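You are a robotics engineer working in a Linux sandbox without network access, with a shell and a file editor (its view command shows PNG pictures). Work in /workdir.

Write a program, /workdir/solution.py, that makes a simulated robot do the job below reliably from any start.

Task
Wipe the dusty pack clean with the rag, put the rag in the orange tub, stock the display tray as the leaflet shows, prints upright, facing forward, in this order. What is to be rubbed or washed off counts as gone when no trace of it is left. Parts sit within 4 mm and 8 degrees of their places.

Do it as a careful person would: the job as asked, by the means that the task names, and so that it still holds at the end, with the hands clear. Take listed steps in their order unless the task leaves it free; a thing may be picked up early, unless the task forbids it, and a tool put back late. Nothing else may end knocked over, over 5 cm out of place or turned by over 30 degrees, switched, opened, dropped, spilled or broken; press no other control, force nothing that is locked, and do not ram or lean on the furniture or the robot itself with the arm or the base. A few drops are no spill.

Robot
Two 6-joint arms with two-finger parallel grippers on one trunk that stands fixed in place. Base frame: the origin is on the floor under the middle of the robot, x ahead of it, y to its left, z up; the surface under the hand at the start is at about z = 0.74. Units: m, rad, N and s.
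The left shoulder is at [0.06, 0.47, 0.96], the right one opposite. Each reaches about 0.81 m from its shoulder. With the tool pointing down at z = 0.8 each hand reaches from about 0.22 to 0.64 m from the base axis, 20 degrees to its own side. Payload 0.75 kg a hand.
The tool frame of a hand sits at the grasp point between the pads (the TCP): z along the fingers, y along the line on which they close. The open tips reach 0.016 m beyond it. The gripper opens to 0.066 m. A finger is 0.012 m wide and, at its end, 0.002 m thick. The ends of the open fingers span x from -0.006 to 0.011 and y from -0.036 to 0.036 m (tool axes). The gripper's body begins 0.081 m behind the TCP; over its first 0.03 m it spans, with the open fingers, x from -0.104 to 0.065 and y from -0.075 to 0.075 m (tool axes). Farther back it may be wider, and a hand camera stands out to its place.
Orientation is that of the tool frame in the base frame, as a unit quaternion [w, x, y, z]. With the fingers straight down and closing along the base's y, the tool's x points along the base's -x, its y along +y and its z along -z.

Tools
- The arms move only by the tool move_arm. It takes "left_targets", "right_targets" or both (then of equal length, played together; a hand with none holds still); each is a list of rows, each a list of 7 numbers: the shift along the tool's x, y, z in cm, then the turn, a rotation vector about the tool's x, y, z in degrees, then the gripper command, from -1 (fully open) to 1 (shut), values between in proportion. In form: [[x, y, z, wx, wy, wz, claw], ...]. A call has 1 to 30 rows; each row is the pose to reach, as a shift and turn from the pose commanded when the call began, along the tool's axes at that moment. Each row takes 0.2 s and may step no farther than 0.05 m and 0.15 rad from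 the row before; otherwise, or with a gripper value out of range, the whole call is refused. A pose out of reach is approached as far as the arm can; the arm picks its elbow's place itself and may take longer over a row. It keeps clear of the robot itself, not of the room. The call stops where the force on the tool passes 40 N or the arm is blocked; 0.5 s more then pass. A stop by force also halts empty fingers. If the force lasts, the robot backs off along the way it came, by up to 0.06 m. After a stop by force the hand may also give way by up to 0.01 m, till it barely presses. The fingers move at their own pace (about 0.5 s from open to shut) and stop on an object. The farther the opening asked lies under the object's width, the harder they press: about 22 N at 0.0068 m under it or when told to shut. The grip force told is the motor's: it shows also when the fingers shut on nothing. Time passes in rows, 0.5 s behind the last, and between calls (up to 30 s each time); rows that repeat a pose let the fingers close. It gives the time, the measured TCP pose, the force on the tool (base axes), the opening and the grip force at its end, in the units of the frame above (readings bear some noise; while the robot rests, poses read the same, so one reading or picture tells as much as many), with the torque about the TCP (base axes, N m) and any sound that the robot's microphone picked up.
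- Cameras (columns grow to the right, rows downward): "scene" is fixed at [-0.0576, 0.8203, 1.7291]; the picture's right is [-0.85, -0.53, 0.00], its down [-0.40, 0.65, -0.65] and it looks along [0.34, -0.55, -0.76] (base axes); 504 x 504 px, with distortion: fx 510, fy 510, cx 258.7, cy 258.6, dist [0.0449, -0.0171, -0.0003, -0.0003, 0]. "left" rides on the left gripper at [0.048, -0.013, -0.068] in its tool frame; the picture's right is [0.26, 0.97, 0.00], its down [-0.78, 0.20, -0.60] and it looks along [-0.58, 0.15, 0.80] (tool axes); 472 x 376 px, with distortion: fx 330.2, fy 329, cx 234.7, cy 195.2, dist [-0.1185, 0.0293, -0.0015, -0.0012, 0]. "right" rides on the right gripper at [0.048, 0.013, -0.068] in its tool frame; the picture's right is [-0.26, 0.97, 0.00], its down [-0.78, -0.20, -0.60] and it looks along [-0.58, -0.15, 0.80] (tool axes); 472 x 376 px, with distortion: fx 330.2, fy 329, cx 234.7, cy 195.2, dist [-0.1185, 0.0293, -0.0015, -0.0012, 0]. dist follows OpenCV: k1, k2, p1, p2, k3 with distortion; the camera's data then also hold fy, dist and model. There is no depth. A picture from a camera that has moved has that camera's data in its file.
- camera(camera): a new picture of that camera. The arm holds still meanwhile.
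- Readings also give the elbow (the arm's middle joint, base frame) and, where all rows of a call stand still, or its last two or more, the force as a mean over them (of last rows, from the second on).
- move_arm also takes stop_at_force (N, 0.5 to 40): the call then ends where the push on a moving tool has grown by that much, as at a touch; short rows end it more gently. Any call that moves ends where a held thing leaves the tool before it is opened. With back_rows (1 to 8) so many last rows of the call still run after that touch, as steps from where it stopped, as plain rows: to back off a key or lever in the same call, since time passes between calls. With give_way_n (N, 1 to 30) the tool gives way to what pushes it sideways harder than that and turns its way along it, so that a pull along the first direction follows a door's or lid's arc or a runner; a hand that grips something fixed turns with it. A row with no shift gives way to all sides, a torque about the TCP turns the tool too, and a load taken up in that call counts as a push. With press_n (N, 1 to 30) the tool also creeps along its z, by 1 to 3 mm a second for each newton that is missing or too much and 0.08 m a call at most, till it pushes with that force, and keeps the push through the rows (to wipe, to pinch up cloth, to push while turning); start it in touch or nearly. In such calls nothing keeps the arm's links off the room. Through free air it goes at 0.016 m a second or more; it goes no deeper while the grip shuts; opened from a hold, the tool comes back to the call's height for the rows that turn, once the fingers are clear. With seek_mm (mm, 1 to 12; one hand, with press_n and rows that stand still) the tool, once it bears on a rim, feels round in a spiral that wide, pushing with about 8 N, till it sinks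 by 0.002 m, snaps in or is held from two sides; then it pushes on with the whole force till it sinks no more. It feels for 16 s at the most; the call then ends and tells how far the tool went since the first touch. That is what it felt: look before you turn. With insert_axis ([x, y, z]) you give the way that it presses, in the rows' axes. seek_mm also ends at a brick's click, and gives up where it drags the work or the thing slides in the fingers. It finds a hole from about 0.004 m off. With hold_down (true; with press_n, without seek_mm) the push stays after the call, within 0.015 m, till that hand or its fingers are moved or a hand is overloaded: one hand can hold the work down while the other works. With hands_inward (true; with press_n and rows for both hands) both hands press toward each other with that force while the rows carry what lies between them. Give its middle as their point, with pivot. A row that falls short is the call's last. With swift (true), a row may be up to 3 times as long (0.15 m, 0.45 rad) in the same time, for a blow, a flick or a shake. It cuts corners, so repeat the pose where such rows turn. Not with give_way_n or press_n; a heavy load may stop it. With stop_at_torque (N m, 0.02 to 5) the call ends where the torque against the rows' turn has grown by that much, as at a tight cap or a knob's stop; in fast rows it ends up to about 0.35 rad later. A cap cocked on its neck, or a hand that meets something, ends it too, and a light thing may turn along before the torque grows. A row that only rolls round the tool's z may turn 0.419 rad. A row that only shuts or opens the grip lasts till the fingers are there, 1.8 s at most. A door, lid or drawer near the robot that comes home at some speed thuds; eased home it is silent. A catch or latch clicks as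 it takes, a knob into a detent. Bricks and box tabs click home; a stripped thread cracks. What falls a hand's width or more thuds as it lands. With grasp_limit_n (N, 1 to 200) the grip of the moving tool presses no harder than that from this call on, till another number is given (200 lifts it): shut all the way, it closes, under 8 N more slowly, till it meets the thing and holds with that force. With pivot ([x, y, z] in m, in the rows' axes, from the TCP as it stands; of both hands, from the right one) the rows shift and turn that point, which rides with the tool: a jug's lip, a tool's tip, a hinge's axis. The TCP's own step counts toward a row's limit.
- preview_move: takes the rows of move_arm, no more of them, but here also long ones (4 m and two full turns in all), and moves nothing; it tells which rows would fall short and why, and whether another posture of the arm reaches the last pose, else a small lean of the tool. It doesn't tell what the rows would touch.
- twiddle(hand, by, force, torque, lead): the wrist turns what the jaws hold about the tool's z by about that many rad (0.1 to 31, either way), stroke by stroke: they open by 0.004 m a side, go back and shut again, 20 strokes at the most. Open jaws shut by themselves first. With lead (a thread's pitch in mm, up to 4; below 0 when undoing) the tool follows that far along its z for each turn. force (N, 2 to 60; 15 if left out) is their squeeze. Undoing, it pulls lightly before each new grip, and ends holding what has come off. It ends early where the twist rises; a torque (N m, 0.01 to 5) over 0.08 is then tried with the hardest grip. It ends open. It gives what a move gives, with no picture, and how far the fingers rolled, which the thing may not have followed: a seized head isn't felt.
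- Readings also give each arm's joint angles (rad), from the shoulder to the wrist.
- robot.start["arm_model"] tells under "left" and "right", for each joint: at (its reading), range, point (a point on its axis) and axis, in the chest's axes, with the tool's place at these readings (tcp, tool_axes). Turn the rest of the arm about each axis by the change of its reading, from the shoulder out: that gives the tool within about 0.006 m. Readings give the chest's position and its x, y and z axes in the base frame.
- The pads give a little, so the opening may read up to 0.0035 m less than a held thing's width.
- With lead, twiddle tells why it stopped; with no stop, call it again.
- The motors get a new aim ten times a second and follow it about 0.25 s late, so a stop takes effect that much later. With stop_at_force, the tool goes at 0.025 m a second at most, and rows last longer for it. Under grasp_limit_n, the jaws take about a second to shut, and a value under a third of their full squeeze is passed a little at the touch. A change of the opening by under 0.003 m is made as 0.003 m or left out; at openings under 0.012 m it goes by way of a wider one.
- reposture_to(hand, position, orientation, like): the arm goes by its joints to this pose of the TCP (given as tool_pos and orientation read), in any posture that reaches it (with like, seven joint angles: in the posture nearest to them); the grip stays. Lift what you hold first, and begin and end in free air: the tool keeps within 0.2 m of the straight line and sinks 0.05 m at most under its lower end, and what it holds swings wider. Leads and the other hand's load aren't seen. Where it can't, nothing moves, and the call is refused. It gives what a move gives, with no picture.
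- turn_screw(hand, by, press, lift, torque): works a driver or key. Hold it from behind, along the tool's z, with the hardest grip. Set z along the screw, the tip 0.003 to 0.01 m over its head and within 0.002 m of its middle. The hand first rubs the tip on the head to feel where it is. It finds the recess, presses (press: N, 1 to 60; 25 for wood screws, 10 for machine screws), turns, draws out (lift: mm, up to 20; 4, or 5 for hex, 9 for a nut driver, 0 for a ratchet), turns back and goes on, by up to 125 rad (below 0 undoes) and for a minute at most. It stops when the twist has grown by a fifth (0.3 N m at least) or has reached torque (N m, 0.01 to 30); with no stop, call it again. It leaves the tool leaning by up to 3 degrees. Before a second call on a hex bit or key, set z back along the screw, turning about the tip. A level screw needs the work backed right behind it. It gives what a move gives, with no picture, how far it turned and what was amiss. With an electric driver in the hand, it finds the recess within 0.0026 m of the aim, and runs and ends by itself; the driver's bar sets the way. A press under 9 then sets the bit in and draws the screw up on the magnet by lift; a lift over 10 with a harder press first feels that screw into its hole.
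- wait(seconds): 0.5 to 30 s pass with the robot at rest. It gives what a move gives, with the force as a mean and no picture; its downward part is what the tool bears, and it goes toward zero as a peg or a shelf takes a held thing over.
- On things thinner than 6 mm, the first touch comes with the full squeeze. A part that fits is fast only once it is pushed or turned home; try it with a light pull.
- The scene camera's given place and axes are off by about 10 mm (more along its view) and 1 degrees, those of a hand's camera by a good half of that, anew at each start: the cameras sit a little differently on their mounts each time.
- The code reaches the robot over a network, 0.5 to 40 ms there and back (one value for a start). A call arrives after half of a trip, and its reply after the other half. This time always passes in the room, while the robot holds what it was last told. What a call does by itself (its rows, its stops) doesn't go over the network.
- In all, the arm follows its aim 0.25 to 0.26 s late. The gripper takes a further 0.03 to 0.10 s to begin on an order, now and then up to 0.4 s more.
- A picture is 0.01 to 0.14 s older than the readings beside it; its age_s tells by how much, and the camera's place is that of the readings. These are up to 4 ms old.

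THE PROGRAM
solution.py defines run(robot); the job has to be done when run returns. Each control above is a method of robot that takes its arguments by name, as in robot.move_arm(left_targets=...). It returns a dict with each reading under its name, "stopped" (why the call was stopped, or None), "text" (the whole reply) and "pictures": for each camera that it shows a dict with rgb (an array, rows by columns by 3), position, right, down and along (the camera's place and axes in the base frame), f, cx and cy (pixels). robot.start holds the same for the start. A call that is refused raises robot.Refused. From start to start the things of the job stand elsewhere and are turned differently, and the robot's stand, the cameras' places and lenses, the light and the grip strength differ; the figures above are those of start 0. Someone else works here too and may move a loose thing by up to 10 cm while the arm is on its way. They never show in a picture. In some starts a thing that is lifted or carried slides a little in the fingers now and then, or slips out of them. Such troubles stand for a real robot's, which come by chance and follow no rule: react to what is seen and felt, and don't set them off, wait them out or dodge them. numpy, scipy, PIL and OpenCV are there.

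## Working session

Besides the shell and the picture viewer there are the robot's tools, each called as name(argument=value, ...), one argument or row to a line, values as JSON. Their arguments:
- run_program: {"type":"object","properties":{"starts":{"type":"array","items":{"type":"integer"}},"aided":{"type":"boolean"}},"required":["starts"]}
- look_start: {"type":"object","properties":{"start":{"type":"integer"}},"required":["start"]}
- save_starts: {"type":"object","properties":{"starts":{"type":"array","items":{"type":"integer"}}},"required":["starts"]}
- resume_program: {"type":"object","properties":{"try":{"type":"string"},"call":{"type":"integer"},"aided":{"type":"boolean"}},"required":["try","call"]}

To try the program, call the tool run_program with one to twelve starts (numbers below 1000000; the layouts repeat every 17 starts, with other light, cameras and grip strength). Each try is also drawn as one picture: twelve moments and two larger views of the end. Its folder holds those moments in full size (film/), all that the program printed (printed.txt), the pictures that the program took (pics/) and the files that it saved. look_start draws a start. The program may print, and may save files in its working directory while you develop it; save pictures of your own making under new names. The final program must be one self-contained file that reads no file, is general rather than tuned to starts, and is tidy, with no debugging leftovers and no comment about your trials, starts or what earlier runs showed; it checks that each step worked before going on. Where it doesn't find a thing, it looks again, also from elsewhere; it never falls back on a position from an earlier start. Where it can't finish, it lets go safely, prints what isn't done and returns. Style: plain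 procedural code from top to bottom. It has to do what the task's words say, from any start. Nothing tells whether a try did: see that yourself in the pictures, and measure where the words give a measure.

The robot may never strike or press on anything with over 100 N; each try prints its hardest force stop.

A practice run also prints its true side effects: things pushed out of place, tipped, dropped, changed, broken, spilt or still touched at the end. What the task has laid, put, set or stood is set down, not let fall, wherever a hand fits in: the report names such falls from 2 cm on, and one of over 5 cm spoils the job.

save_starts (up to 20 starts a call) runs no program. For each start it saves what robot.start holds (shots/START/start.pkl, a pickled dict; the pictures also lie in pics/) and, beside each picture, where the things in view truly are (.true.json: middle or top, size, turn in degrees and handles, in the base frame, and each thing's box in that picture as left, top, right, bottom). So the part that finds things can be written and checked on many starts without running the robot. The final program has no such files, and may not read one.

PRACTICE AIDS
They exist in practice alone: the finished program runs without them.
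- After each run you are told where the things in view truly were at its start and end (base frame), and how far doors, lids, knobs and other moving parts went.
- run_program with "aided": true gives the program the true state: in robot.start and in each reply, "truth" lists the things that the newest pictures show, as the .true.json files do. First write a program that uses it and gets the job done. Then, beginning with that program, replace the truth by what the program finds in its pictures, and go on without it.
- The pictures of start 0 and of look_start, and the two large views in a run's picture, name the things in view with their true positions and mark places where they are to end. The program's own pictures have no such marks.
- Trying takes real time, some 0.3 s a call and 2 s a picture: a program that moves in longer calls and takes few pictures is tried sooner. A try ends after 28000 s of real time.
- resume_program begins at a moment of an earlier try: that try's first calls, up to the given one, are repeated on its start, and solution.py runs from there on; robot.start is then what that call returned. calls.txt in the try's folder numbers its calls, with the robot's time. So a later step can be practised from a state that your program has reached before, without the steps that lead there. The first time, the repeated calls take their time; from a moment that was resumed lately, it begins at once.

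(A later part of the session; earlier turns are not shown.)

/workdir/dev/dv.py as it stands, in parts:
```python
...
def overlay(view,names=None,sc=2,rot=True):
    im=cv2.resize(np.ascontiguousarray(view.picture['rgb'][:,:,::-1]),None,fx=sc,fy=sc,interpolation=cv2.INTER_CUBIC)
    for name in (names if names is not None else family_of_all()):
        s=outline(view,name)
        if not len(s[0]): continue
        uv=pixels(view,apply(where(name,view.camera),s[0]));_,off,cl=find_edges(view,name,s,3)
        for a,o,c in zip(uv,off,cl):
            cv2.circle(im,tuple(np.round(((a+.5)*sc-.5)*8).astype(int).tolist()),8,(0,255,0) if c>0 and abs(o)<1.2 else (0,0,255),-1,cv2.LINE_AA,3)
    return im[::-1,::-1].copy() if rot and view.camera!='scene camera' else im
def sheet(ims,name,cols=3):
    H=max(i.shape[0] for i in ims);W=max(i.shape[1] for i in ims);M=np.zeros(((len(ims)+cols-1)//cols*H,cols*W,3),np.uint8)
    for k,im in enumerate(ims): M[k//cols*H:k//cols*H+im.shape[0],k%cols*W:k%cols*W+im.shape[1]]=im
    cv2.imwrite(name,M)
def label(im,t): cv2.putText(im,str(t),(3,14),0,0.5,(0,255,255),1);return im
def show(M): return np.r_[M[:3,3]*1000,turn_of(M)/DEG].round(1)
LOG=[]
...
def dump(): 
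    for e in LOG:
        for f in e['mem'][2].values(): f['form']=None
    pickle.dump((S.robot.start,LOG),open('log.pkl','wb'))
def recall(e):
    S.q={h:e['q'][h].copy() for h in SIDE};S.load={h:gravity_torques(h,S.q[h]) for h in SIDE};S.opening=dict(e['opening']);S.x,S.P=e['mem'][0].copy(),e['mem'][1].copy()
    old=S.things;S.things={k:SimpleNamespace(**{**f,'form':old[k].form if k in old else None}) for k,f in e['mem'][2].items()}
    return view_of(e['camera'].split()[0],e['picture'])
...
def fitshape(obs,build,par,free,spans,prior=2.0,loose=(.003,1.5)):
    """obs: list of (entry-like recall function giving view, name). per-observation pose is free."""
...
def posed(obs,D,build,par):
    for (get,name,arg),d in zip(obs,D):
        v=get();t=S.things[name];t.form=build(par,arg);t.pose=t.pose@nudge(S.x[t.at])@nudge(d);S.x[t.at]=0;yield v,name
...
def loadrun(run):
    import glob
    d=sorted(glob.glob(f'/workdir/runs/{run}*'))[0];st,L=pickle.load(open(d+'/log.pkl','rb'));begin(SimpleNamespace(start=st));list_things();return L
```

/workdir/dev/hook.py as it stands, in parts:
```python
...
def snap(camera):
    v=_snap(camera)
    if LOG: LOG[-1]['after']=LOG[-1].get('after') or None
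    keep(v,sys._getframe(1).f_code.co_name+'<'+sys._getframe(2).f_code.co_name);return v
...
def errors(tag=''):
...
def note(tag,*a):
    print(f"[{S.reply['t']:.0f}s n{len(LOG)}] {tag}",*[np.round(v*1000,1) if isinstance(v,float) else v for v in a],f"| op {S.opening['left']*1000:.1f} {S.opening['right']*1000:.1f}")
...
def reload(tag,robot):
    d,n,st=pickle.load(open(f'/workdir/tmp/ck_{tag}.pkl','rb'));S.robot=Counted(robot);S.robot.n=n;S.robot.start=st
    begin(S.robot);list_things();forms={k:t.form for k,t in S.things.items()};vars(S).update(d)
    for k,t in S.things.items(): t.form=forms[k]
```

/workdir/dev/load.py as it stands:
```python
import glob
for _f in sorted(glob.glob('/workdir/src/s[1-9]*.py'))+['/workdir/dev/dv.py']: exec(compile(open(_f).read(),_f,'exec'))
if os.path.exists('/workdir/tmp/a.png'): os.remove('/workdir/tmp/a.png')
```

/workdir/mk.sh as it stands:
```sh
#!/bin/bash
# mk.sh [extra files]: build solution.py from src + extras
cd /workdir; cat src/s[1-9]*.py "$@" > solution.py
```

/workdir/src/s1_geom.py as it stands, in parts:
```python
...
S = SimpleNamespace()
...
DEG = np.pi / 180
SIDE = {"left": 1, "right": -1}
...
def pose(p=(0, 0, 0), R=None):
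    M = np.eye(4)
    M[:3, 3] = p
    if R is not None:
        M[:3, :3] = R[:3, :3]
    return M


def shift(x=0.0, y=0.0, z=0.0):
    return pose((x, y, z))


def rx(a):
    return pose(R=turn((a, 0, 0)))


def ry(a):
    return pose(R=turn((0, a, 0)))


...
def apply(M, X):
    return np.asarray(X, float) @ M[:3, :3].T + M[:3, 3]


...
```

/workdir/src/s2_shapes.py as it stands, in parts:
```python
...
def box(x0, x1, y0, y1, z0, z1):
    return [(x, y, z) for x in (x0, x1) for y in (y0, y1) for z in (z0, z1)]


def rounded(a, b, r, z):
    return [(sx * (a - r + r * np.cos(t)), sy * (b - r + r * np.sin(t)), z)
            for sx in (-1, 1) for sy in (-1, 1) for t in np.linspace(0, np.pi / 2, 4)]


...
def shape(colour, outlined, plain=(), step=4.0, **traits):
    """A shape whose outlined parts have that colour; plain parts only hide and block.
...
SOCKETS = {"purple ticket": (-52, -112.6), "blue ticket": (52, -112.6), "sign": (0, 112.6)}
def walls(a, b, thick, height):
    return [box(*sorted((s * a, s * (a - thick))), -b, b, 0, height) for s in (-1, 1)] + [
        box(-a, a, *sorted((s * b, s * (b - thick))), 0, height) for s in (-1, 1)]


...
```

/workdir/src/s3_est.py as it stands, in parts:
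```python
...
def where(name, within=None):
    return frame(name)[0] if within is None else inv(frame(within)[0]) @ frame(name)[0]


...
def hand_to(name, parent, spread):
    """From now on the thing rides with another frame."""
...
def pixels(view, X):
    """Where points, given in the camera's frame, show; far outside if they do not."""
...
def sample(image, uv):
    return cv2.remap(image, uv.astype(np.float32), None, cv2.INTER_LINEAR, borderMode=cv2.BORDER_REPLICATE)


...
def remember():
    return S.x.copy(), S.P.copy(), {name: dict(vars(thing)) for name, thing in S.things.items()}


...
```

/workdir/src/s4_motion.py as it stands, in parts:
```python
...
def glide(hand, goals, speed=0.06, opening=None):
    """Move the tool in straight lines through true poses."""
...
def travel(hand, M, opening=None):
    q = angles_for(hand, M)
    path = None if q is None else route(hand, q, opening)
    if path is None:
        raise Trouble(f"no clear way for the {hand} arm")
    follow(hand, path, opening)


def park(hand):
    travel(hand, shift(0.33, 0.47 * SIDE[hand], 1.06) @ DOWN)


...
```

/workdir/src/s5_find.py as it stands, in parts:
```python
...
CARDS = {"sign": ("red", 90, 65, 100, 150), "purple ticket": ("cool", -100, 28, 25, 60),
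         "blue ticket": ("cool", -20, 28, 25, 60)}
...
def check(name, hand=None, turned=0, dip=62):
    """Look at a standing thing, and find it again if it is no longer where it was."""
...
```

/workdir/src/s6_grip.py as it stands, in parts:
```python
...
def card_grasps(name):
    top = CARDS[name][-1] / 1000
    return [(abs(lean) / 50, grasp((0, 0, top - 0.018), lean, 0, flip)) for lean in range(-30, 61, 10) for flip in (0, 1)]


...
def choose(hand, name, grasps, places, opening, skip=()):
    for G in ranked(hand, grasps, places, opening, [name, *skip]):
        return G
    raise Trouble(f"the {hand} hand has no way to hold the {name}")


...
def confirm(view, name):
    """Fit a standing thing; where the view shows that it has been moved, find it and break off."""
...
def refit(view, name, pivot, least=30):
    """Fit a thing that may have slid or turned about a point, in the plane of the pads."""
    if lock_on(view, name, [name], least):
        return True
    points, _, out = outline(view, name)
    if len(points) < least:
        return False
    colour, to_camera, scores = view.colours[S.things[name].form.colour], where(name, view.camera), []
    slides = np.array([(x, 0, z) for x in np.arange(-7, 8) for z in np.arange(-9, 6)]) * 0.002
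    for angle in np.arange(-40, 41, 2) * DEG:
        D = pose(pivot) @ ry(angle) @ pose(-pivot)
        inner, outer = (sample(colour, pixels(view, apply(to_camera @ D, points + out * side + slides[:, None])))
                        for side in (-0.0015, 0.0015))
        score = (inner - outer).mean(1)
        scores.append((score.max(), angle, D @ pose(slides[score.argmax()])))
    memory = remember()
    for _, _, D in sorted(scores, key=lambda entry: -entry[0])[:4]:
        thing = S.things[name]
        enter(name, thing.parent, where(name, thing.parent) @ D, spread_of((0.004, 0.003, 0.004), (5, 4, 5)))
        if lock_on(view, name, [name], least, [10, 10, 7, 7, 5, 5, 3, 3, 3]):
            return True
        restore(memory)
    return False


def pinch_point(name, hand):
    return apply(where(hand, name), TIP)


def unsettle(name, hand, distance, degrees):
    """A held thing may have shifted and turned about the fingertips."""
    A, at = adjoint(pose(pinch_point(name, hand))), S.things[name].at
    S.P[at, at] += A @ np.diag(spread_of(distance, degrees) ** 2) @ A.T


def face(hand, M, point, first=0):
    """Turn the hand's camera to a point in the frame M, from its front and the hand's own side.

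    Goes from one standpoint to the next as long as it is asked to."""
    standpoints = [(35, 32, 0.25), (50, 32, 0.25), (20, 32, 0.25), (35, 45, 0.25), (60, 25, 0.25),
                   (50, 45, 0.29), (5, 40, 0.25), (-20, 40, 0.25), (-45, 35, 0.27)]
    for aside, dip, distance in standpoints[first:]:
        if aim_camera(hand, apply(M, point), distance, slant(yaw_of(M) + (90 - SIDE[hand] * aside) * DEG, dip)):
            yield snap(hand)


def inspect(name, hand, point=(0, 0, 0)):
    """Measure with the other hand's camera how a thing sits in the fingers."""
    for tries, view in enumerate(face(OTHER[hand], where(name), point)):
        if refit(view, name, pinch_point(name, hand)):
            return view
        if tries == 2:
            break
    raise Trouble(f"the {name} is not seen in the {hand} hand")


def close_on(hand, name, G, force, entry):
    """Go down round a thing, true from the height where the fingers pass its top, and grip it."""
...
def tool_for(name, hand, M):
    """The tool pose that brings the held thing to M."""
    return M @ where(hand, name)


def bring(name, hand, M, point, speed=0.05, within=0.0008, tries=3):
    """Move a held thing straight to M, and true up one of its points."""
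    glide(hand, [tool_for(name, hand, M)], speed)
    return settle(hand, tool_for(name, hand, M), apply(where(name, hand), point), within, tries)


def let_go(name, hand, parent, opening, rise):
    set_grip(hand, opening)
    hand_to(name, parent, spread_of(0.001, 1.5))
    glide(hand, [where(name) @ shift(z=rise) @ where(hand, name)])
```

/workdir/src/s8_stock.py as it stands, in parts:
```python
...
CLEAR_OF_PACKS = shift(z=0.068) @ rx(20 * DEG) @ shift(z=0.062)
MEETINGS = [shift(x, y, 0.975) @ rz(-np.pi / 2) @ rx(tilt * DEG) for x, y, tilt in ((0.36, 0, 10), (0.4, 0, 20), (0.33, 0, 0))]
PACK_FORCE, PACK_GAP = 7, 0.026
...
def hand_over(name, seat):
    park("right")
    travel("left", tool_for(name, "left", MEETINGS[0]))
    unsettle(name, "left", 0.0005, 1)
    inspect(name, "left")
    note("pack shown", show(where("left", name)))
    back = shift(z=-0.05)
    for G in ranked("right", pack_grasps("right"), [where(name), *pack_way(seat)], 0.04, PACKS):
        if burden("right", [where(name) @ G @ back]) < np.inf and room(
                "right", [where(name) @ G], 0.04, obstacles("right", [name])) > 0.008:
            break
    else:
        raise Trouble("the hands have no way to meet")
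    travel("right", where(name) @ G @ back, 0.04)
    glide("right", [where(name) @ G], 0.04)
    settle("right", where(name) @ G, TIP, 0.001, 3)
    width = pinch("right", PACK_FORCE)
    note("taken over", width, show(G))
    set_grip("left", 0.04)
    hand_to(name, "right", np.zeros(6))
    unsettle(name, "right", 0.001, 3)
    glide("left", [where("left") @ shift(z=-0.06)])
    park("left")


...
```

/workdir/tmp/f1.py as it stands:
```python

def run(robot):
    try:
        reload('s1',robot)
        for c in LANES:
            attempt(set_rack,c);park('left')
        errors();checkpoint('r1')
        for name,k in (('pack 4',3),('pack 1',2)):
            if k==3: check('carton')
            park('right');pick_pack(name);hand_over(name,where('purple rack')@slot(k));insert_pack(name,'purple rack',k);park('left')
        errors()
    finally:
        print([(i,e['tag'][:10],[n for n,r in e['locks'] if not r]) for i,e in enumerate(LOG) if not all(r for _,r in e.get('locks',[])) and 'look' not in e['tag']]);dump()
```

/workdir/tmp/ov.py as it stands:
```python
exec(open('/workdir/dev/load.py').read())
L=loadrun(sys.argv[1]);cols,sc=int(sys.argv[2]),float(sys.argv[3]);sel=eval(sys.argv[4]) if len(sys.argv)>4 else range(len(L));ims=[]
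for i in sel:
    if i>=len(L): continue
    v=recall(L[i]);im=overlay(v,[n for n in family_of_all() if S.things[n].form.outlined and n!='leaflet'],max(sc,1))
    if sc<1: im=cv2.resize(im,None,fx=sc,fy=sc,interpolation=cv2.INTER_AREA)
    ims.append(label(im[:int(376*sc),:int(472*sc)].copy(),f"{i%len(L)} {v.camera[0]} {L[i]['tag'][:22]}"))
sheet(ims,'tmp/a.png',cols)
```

resume_program(
  try="015_start1",
  call=46,
)

```text
start 1: the program ran to its end; ended at 328 s after 136 calls; force stops 0; side effects: none; picture: runs/017_start1/film.png
truly, at the start (base frame, m): rag middle [0.282, 0.112, 0.752], its own corners [[0.368, 0.166, 0.747], [0.309, 0.109, 0.743], [0.225, 0.022, 0.743], [0.238, 0.169, 0.743]], 50% lying open; dusty pack middle [0.472, 0.136, 0.804], turned -82.0 degrees; tub top [0.303, 0.267, 0.744], turned -93.0 degrees; display tray middle [0.422, -0.094, 0.767], turned -86.0 degrees; purple rack middle [0.423, -0.511, 0.767], turned 107.0 degrees; new sweet cracker pack middle [0.493, 0.24, 0.804], turned -82.0 degrees; new sweet cracker pack middle [0.528, 0.245, 0.804], turned -82.0 degrees; new sweet cracker pack middle [0.578, 0.151, 0.804], turned -82.0 degrees; purple price ticket middle [0.276, -0.261, 0.785], turned -90.0 degrees; blue rack middle [0.466, -0.318, 0.767], turned 86.0 degrees; new salted cracker pack middle [0.457, 0.235, 0.804], turned -82.0 degrees; new salted cracker pack middle [0.507, 0.141, 0.804], turned -82.0 degrees; new salted cracker pack middle [0.543, 0.146, 0.804], turned -82.0 degrees; new salted cracker pack middle [0.564, 0.25, 0.804], turned -82.0 degrees; blue price ticket middle [0.276, -0.341, 0.785], turned -90.0 degrees; red sign middle [0.279, -0.451, 0.83], turned -90.0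 degrees
truly, at the end (base frame, m): rag middle [0.282, 0.112, 0.752], its own corners [[0.368, 0.166, 0.747], [0.309, 0.109, 0.743], [0.225, 0.022, 0.743], [0.238, 0.169, 0.743]], 50% lying open; dusty pack middle [0.483, -0.037, 0.807], turned -86.0 degrees; display tray middle [0.422, -0.094, 0.767], turned -86.0 degrees; purple rack middle [0.421, -0.04, 0.77], turned -86.0 degrees; new sweet cracker pack middle [0.447, -0.037, 0.807], turned -86.0 degrees; new sweet cracker pack middle [0.578, 0.152, 0.804], turned -82.0 degrees; purple price ticket middle [0.276, -0.261, 0.785], turned -90.0 degrees; blue rack middle [0.425, -0.145, 0.77], turned -86.0 degrees; new salted cracker pack middle [0.457, 0.235, 0.804], turned -82.0 degrees; new salted cracker pack middle [0.507, 0.141, 0.804], turned -82.0 degrees; new salted cracker pack middle [0.543, 0.146, 0.804], turned -82.0 degrees; blue price ticket middle [0.276, -0.341, 0.785], turned -90.0 degrees; red sign middle [0.279, -0.451, 0.83], turned -90.0 degrees; leaflet middle [0.738, -0.162, 0.873], turned -85.0 degrees; delivery insert middle [0.509, 0.192, 0.767], turned -82.0 degrees; orange tub middle [0.303, 0.267, 0.76], turned -93.0 degrees
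[89s n2] rack gripped 50.4 | op 66.0 50.4
[91s n3] rack in hand True | op 66.0 50.4
[106s n6] rack over lane [-2.2 -1.4 73.5 -0.1 -0.1  0.2] | op 66.0 50.4
[109s n8] rack over lane [ 1.8  0.3 59.3 -0.5  0.7 -0.6] | op 66.0 50.4
[113s n8] rack down [-0.7 -0.3  1.5  0.2 -0.   0.1] | op 66.0 50.4
[117s n10] rack set [-1.5 -1.1  0.3  0.1 -0.   0.8] | op 66.0 64.3
[136s n12] rack gripped 50.4 | op 66.0 50.4
[138s n13] rack in hand True | op 66.0 50.4
[152s n16] rack over lane [-0.5  0.1 73.5  0.2 -0.6  0.2] | op 66.0 50.4
[153s n18] rack over lane [ 0.8  0.8 58.8 -0.1  0.2  0.4] | op 66.0 50.4
[158s n18] rack down [-1.1  0.8  1.1  0.4  0.3  0.3] | op 66.0 50.4
[162s n20] rack set [-0.8 -0.3  0.5 -0.3  0.1  0.7] | op 66.0 64.3
 t=168 n=20 cpu=4 
CHECKPOINT r1 105
[190s n22] pack gripped 18.5 [-22.3   0.   47.1   0.  145.    0. ] | op 18.5 64.3
[194s n23] pack lifted True [-0.3 -0.2  0.9 -3.8 -0.2 -0.9] | op 18.5 64.3
[213s n26] pack shown [-23.9   4.1  47.6  -0.3 144.2  -6.2] | op 18.5 64.3
[225s n26] taken over 19.7 [  29.8   -1.2   40.8    3.9 -134.7   -9.4] | op 18.0 19.7
[239s n28] over slot [  31.5    0.3   39.4    0.5 -135.7   -4.7] | op 66.0 18.7
[245s n29] at entry [ -0.95  -0.66 -19.62] | op 66.0 18.7
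[247s n30] pack down [ 0.1 -2.8 -1.1 -2.2  0.3  0.9] | op 66.0 18.7
[250s n31] pack set [-0.6 -3.3 -1.2 -3.1  0.5  0.9] | op 66.0 25.7
[273s n32] pack gripped 17.8 [-22.3   0.   47.1   0.  145.    0. ] | op 17.8 65.8
[277s n33] pack lifted True [-0.3 -0.5  0.6 -4.8 -0.1 -2.4] | op 17.8 65.8
[291s n34] pack shown [-25.3   6.5  44.5   0.7 144.8  -7.2] | op 17.8 65.8
[302s n34] taken over 17.3 [  28.     0.    43.1    0.  -145.     0. ] | op 17.5 17.3
[315s n36] over slot [  25.9    3.1   45.9   -4.7 -148.5   -1.6] | op 66.0 17.3
[318s n37] at entry [  0.28  -1.29 -18.28] | op 66.0 17.3
[321s n38] pack down [ 1.  -2.3  3.9 -1.4  1.1  3.2] | op 66.0 17.3
[323s n39] pack set [-3.1 -3.1 -0.8 -3.3  0.7  1.4] | op 66.0 26.4
 t=328 n=39 cpu=11 
[(15, 'set_rack<a', ['tray']), (17, 'set_rack<a', ['tray']), (23, 'face<inspe', ['pack 4', 'pack 4', 'pack 4', 'pack 4', 'pack 4']), (24, 'face<inspe', ['pack 4', 'pack 4', 'pack 4', 'pack 4', 'pack 4']), (33, 'face<inspe', ['pack 1', 'pack 1', 'pack 1'])]
```

```bash
cd /workdir && python tmp/ov.py 017 3 1 "[21,22,23,25,26,28,33,37,38]"
```

```text
(no output)
```

View /workdir/tmp/a.png

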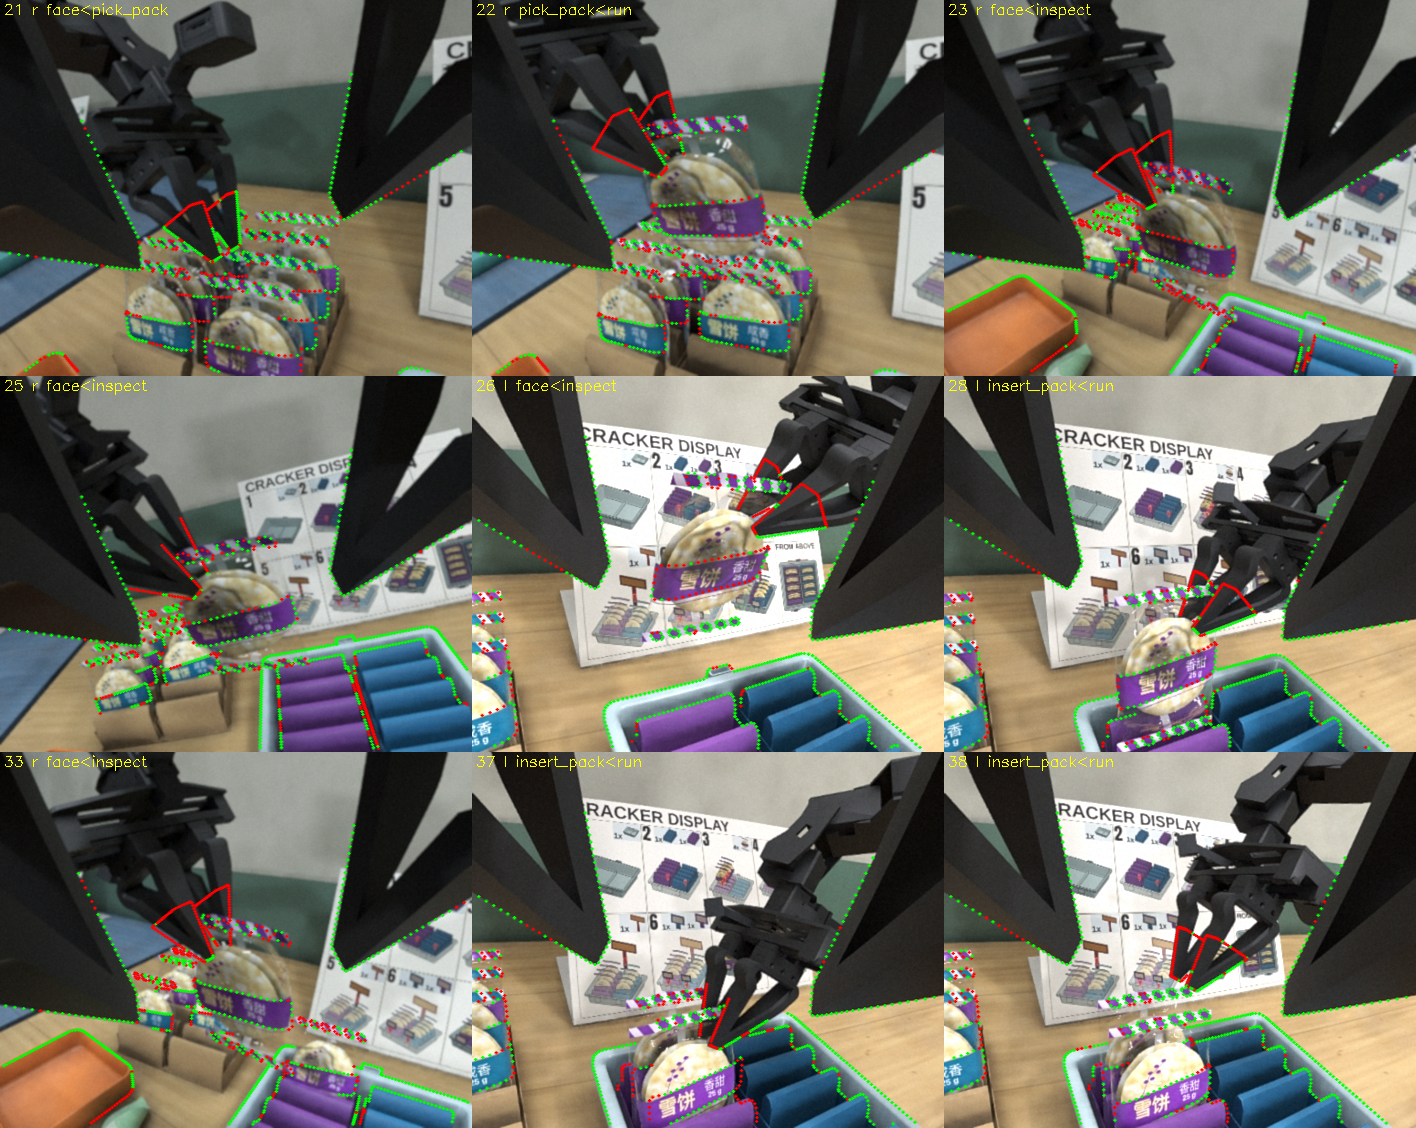

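```bash
cd /workdir && python - <<'E'
p='src/s6_grip.py';s=open(p).read()
a=s.index("    slides = np.array");b=s.index("    memory = remember()")
s=s[:a]+'''    slides = np.array([(x, 0, z) for x in np.arange(-5, 6) for z in np.arange(-7, 4)]) * 0.0028
    for tilt in np.array([0, -8, 8, -16, 16]) * DEG:
        for angle in np.arange(-39, 40, 3) * DEG:
            D = pose(pivot) @ rx(tilt) @ ry(angle) @ pose(-pivot)
            inner, outer = (sample(colour, pixels(view, apply(to_camera @ D, points + out * side + slides[:, None])))
                            for side in (-0.0017, 0.0017))
            score = (inner - outer).mean(1)
            scores.append((score.max(), D @ pose(slides[score.argmax()])))
'''+s[b:]
s=s.replace("for _, _, D in sorted(scores, key=lambda entry: -entry[0])[:4]:","for _, D in sorted(scores, key=lambda entry: -entry[0])[:5]:")
s=s.replace('''def face(hand, M, point, first=0):''','''def face(hand, M, point, flatter=0):''').replace("in standpoints[first:]:","in standpoints:").replace("* DEG, dip)):\n            yield","* DEG, dip - flatter)):\n            yield")
s=s.replace("def inspect(name, hand, point=(0, 0, 0)):","def inspect(name, hand, point=(0, 0, 0), flatter=0):").replace("where(name), point)):","where(name), point, flatter)):")
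open(p,'w').write(s)
p='src/s8_stock.py';s=open(p).read()
s=s.replace("((0.36, 0, 10), (0.4, 0, 20), (0.33, 0, 0))","((0.36, 0, 0), (0.4, 0, 10), (0.33, 0, 0))")
s=s.replace('''    unsettle(name, "left", 0.0005, 1)
    inspect(name, "left")''','''    unsettle(name, "left", 0.001, (5, 2, 3))
    inspect(name, "left", flatter=12)''')
s+='''

# ---------------------------------------------------------------- sign and tickets

def socket(name):
    return where("tray") @ shift(*np.array(SOCKETS[name]) / 1000, 0.0325)


def plug_card(name):
    up = shift(z=0.04)
    if S.things[name].parent != "right":
        check("block")
        G = choose("right", name, card_grasps(name), [where(name), where(name) @ up, socket(name), socket(name) @ up], 0.025)
        travel("right", where(name) @ up @ G, 0.025)
        confirm(snap("right"), "block")
        width = close_on("right", name, G, 200, 0.022)
        note("card gripped", width, show(G))
        hand_to(name, "right", np.zeros(6))
        unsettle(name, "right", 0.0007, 2)
        glide("right", [tool_for(name, "right", where(name) @ up)], 0.04)
        note("lifted", refit(snap("right"), name, pinch_point(name, "right")), show(where("right", name) @ inv(G)))
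    travel("right", tool_for(name, "right", socket(name) @ up))
    confirm(inspect(name, "right", (0, 0, 0.02)), "tray")
    confirm(snap("right"), "tray")
    note("over socket", show(inv(socket(name)) @ where(name)))
    for _ in range(2):
        bring(name, "right", socket(name) @ shift(z=0.027), (0, 0, 0), 0.03)
        unsettle(name, "right", 0.0002, 0.4)
        for camera in SIDE:
            view = snap(camera)
            refit(view, name, pinch_point(name, "right"))
            confirm(view, "tray")
        note("at mouth", show(inv(socket(name)) @ where(name)))
    glide("right", [tool_for(name, "right", socket(name) @ shift(z=-0.003))], 0.02)
    unsettle(name, "right", 0.0005, 1)
    refit(snap("left"), name, pinch_point(name, "right"))
    note("card down", show(inv(socket(name)) @ where(name)), S.reply["right_force"])
    let_go(name, "right", "tray", 0.02, 0.04)
    confirm(snap("left"), "tray")
    note("card set", show(inv(socket(name)) @ where(name)))
'''
open(p,'w').write(s)
open('tmp/f1.py','w').write('''
def run(robot):
    try:
        reload('r1',robot)
        for name in CARDS:
            plug_card(name);park('left')
        errors()
    finally:
        print([(i,e['tag'][:10],[n for n,r in e['locks'] if not r]) for i,e in enumerate(LOG) if not all(r for _,r in e.get('locks',[])) and 'look' not in e['tag']]);dump()
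''')
E
./mk.sh dev/dv.py dev/hook.py tmp/f1.py; python -c "import solution"; sed -n 103,106p runs/017_start1/calls.txt
```

```text
103 162.6 s camera
104 167.9 s move_arm
105 167.9 s camera
106 171.3 s move_arm
```

resume_program(
  try="017_start1",
  call=105,
)

```text
start 1: the program ran to its end; ended at 306 s after 97 calls; force stops 0; side effects: none; picture: runs/018_start1/film.png
truly, at the start (base frame, m): rag middle [0.282, 0.112, 0.752], its own corners [[0.368, 0.166, 0.747], [0.309, 0.109, 0.743], [0.225, 0.022, 0.743], [0.238, 0.169, 0.743]], 50% lying open; dusty pack middle [0.472, 0.136, 0.804], turned -82.0 degrees; tub top [0.303, 0.267, 0.744], turned -93.0 degrees; display tray middle [0.422, -0.094, 0.767], turned -86.0 degrees; purple rack middle [0.423, -0.511, 0.767], turned 107.0 degrees; new sweet cracker pack middle [0.493, 0.24, 0.804], turned -82.0 degrees; new sweet cracker pack middle [0.528, 0.245, 0.804], turned -82.0 degrees; new sweet cracker pack middle [0.578, 0.151, 0.804], turned -82.0 degrees; purple price ticket middle [0.276, -0.261, 0.785], turned -90.0 degrees; blue rack middle [0.466, -0.318, 0.767], turned 86.0 degrees; new salted cracker pack middle [0.457, 0.235, 0.804], turned -82.0 degrees; new salted cracker pack middle [0.507, 0.141, 0.804], turned -82.0 degrees; new salted cracker pack middle [0.543, 0.146, 0.804], turned -82.0 degrees; new salted cracker pack middle [0.564, 0.25, 0.804], turned -82.0 degrees; blue price ticket middle [0.276, -0.341, 0.785], turned -90.0 degrees; red sign middle [0.279, -0.451, 0.83], turned -90.0 degrees
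truly, at the end (base frame, m): rag middle [0.282, 0.112, 0.752], its own corners [[0.368, 0.166, 0.747], [0.309, 0.109, 0.743], [0.225, 0.022, 0.743], [0.238, 0.169, 0.743]], 50% lying open; dusty pack middle [0.472, 0.136, 0.804], turned -82.0 degrees; tub top [0.303, 0.267, 0.744], turned -93.0 degrees; display tray middle [0.422, -0.094, 0.767], turned -86.0 degrees; purple rack middle [0.417, -0.041, 0.77], turned -85.0 degrees; new sweet cracker pack middle [0.493, 0.24, 0.804], turned -82.0 degrees; new sweet cracker pack middle [0.528, 0.245, 0.804], turned -82.0 degrees; new sweet cracker pack middle [0.578, 0.151, 0.804], turned -82.0 degrees; purple price ticket middle [0.306, -0.05, 0.805], turned -86.0 degrees; blue rack middle [0.425, -0.145, 0.77], turned -85.0 degrees; new salted cracker pack middle [0.457, 0.235, 0.804], turned -82.0 degrees; new salted cracker pack middle [0.507, 0.141, 0.804], turned -82.0 degrees; new salted cracker pack middle [0.543, 0.146, 0.804], turned -82.0 degrees; new salted cracker pack middle [0.564, 0.25, 0.804], turned -82.0 degrees; blue price ticket middle [0.314, -0.153, 0.805], turned -86.0 degrees; red sign middle [0.533, -0.085, 0.85], turned -86.0 degrees
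[182s n2] card gripped 1.9 [  13.    0.  142.    0. -140.    0.] | op 66.0 1.9
[183s n3] lifted False [ 0.5 -0.7 -0.3 -0.1  0.2 -0.1] | op 66.0 1.9
[194s n5] over socket [-4.5 -0.8 38.1 -0.1  0.3  0. ] | op 66.0 1.9
[198s n7] at mouth [ 1.4  1.8 26.7  0.   0.1 -0.4] | op 66.0 1.9
[201s n9] at mouth [-0.3  0.7 26.   0.2  0.1 -0.3] | op 66.0 1.9
[204s n10] card down [-0.8  0.6  2.  -0.3 -0.  -0.2] [1.3, -0.9, 7.5] | op 66.0 1.9
[207s n11] card set [ 0.5  0.9  1.4 -0.  -0.3 -0.8] | op 66.0 19.9
[225s n13] card gripped 1.9 [ -3.5  -0.   58.  180.    0.    0. ] | op 66.0 1.9
[226s n14] lifted True [ 1.7 -0.1 -1.3 -0.1 -0.7 -0.3] | op 66.0 1.9
[242s n17] over socket [-4.3 -0.1 39.6  0.   0.5 -0.1] | op 66.0 1.9
[246s n19] at mouth [ 0.4  1.4 26.   0.3 -0.   0. ] | op 66.0 1.9
[249s n21] at mouth [ 1.1  0.7 26.6  0.2 -0.1 -0. ] | op 66.0 1.9
[252s n22] card down [ 1.3 -4.7 -0.3 -6.9  1.   2. ] [0.2, -1.9, 6.1] | op 66.0 1.9
[255s n23] card set [ 1.6 -3.3 -1.9 -8.5  2.   1.9] | op 66.0 19.7
[276s n25] card gripped 1.9 [  3.5   0.   58.    0.  180.    0. ] | op 66.0 1.9
[278s n26] lifted True [ 1.6  0.3 -0.7  0.1 -0.4 -0. ] | op 66.0 1.9
[288s n28] over socket [-0.5  0.7 39.9 -0.1  0.2  0.2] | op 66.0 1.9
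[291s n30] at mouth [ 0.8 -0.1 26.7  0.2 -0.1 -0.1] | op 66.0 1.9
[294s n32] at mouth [ 1.3  1.3 27.5  0.3  0.2  0. ] | op 66.0 1.9
[297s n33] card down [-0.3  0.8  1.6  0.2  0.5 -0.2] [-2.1, -2.4, 13.4] | op 66.0 1.9
[300s n34] card set [-0.3  0.4 -5.1  0.3  0.1 -0. ] | op 66.0 19.7
 t=306 n=34 cpu=11 
[(1, 'plug_card<', ['block']), (2, 'plug_card<', ['sign', 'sign', 'sign', 'sign', 'sign', 'sign']), (6, 'plug_card<', ['sign', 'sign', 'sign', 'sign', 'sign', 'sign']), (8, 'plug_card<', ['sign', 'sign', 'sign', 'sign', 'sign', 'sign']), (14, 'face<inspe', ['purple ticket', 'purple ticket', 'purple ticket', 'purple ticket', 'purple ticket', 'purple ticket']), (17, 'plug_card<', ['purple ticket', 'purple ticket', 'purple ticket', 'purple ticket', 'purple ticket', 'purple ticket']), (19, 'plug_card<', ['purple ticket', 'purple ticket', 'purple ticket', 'purple ticket', 'purple ticket', 'purple ticket']), (21, 'plug_card<', ['purple ticket']), (32, 'plug_card<', ['blue ticket', 'blue ticket', 'blue ticket', 'blue ticket', 'blue ticket', 'blue ticket'])]
```

```bash
cd /workdir && python tmp/ov.py 018 3 1 "[1,5,6,12,14,15,19,22,33]"
```

```text
(no output)
```

View /workdir/tmp/a.png

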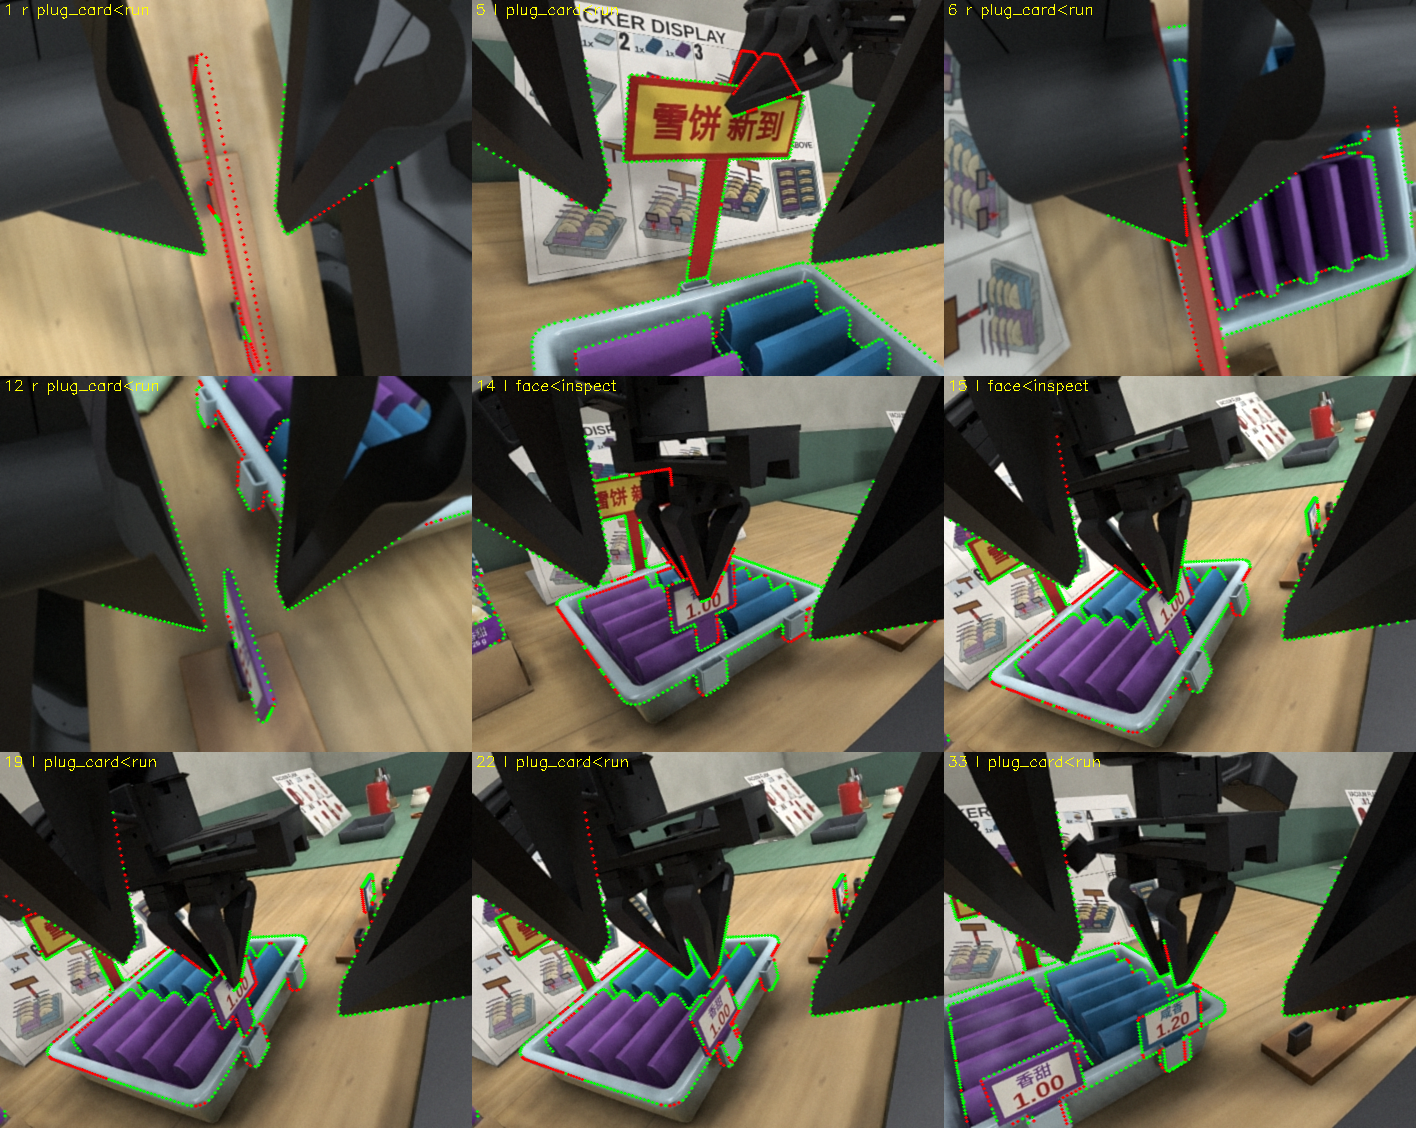

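```bash
cd /workdir && cat > tmp/x2.py <<'E'
exec(open('/workdir/dev/load.py').read())
Ls=[loadrun(r) for r in ('017','018','015')]
def build(p,arg):
    rim=sum([rounded(p['a']-i,p['b']-i,p['r']-i,z) for i,z in ((p['i0'],p['z0']),(0,p['z1']),(p['i2'],p['z2']),(p['i3'],55))],[])
    so=[box(x-p['w'],x+p['w'],y*p['y']-p['t'],y*p['y']+p['t'],p['s0'],p['s1']) for x,y in ((-p['x'],-1),(p['x'],-1),(0,1))]
    body=rounded(103,87.8,4,0)+rounded(113,97.8,7,48)
    return shape('grey',[rim]+so,[body],step=3,solid=walls(121.5,107.5,11,55)+so,hiding=walls(121.5,107.5,10,55))
obs=[]
for L in Ls:
    es=[e for e in L if e['camera'][0]!='s' and any(n=='tray' and r>70 for n,r in e.get('locks',[]))]
    obs+=[((lambda e=e:recall(e)),'tray',0) for e in es[::(1 if L is Ls[2] else 2)]]
print(len(obs))
par=dict(a=121.2,b=107.2,r=13,i0=1.,z0=47.2,z1=50,i2=1.,z2=53.3,i3=3.5,w=12.2,x=52,y=112.6,t=4.5,s0=30.6,s1=54.6)
D=fitshape(obs,build,par,list(par),[4,3,3,3,3],1.5,(.001,.4))
ims=[]
for k,(v,n) in enumerate(posed(obs,D,build,par)):
    if k in (1,9,17,21): ims.append(overlay(v,['tray'],1.5))
sheet(ims,'tmp/a.png',2)
E
time python tmp/x2.py
```

```text
28
med 0.13 4905 {'a': 121.49, 'b': 107.49, 'r': 12.59, 'i0': 0.64, 'z0': 47.81, 'z1': 49.78, 'i2': 0.27, 'z2': 52.89, 'i3': 3.68, 'w': 11.96, 'x': 52.2, 'y': 112.32, 't': 4.3, 's0': 31.18, 's1': 54.4}
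real	0m9.432s
user	0m14.274s
sys	0m0.396s
```

View /workdir/tmp/a.png

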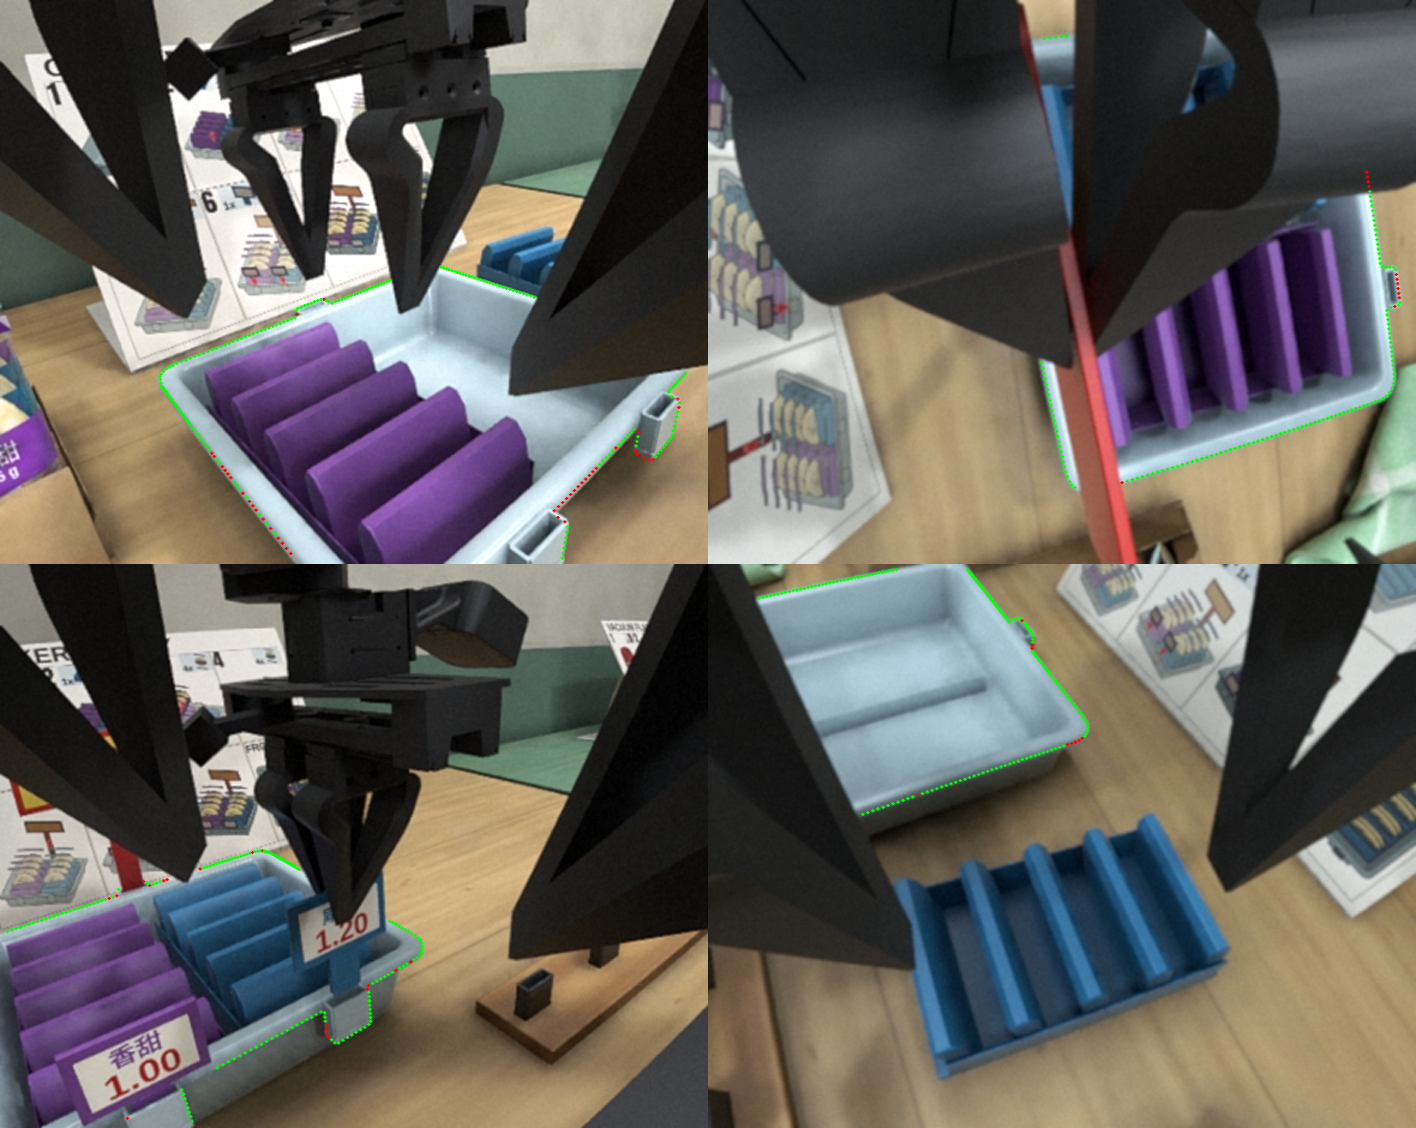

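```bash
cd /workdir && cat > tmp/x3.py <<'E'
exec(open('/workdir/dev/load.py').read())
L=loadrun('018');ims=[]
def rect(v,n,y=-.0015):
    z,x=np.mgrid[0.07:-0.02:-0.00025,-0.04:0.04:0.00025];X=np.stack([x,np.full(x.shape,y),z],-1)
    im=sample(v.rgb,pixels(v,apply(where(n,v.camera),X)))[:,:,::-1].astype(np.uint8).copy()
    im[::20,::4]=(0,255,255);im[::4,::20]=(0,255,255);return im
for i,n in ((0,'purple ticket'),(11,'blue ticket'),(23,'blue ticket'),(26,'blue ticket')):
    v=recall(L[i]);ims.append(label(rect(v,n),i))
for i in (0,11,23,24):
    v=recall(L[i]);ims.append(cv2.resize(overlay(v,None,1),(320,255)))
sheet(ims,'tmp/a.png',4)
E
python tmp/x3.py
```

```text
Traceback (most recent call last):
  File "/workdir/tmp/x3.py", line 10, in <module>
    v=recall(L[i]);ims.append(cv2.resize(overlay(v,None,1),(320,255)))
                                         ~~~~~~~^^^^^^^^^^
  File "/workdir/dev/dv.py", line 7, in overlay
    s=outline(view,name)
  File "/workdir/src/s3_est.py", line 232, in outline
    keep &= np.isinf(first_hits(form.planes[:len(form.outlined)], eye, rays + out * far[:, None] * angle))
                     ~~~~~~~~~~^^^^^^^^^^^^^^^^^^^^^^^^^^^^^^^^^^^^^^^^^^^^^^^^^^^^^^^^^^^^^^^^^^^^^^^^^^
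  File "/workdir/src/s3_est.py", line 196, in first_hits
    return np.where((enters < leaves) & (leaves > 0), enters, np.inf).min(1)
           ~~~~~~~~~~~~~~~~~~~~~~~~~~~~~~~~~~~~~~~~~~~~~~~~~~~~~~~~~~~~~~^^^
ValueError: zero-size array to reduction operation minimum which has no identity
```

View /workdir/tmp/a.png

```text
The path /workdir/tmp/a.png does not exist. Please provide a valid path.
```

```bash
cd /workdir && sed -i 's/for name in (names if names is not None else family_of_all()):/for name in (names if names is not None else [n for n in family_of_all() if S.things[n].form.outlined and n!="leaflet"]):/' dev/dv.py && python tmp/x3.py
```

```text
(no output)
```

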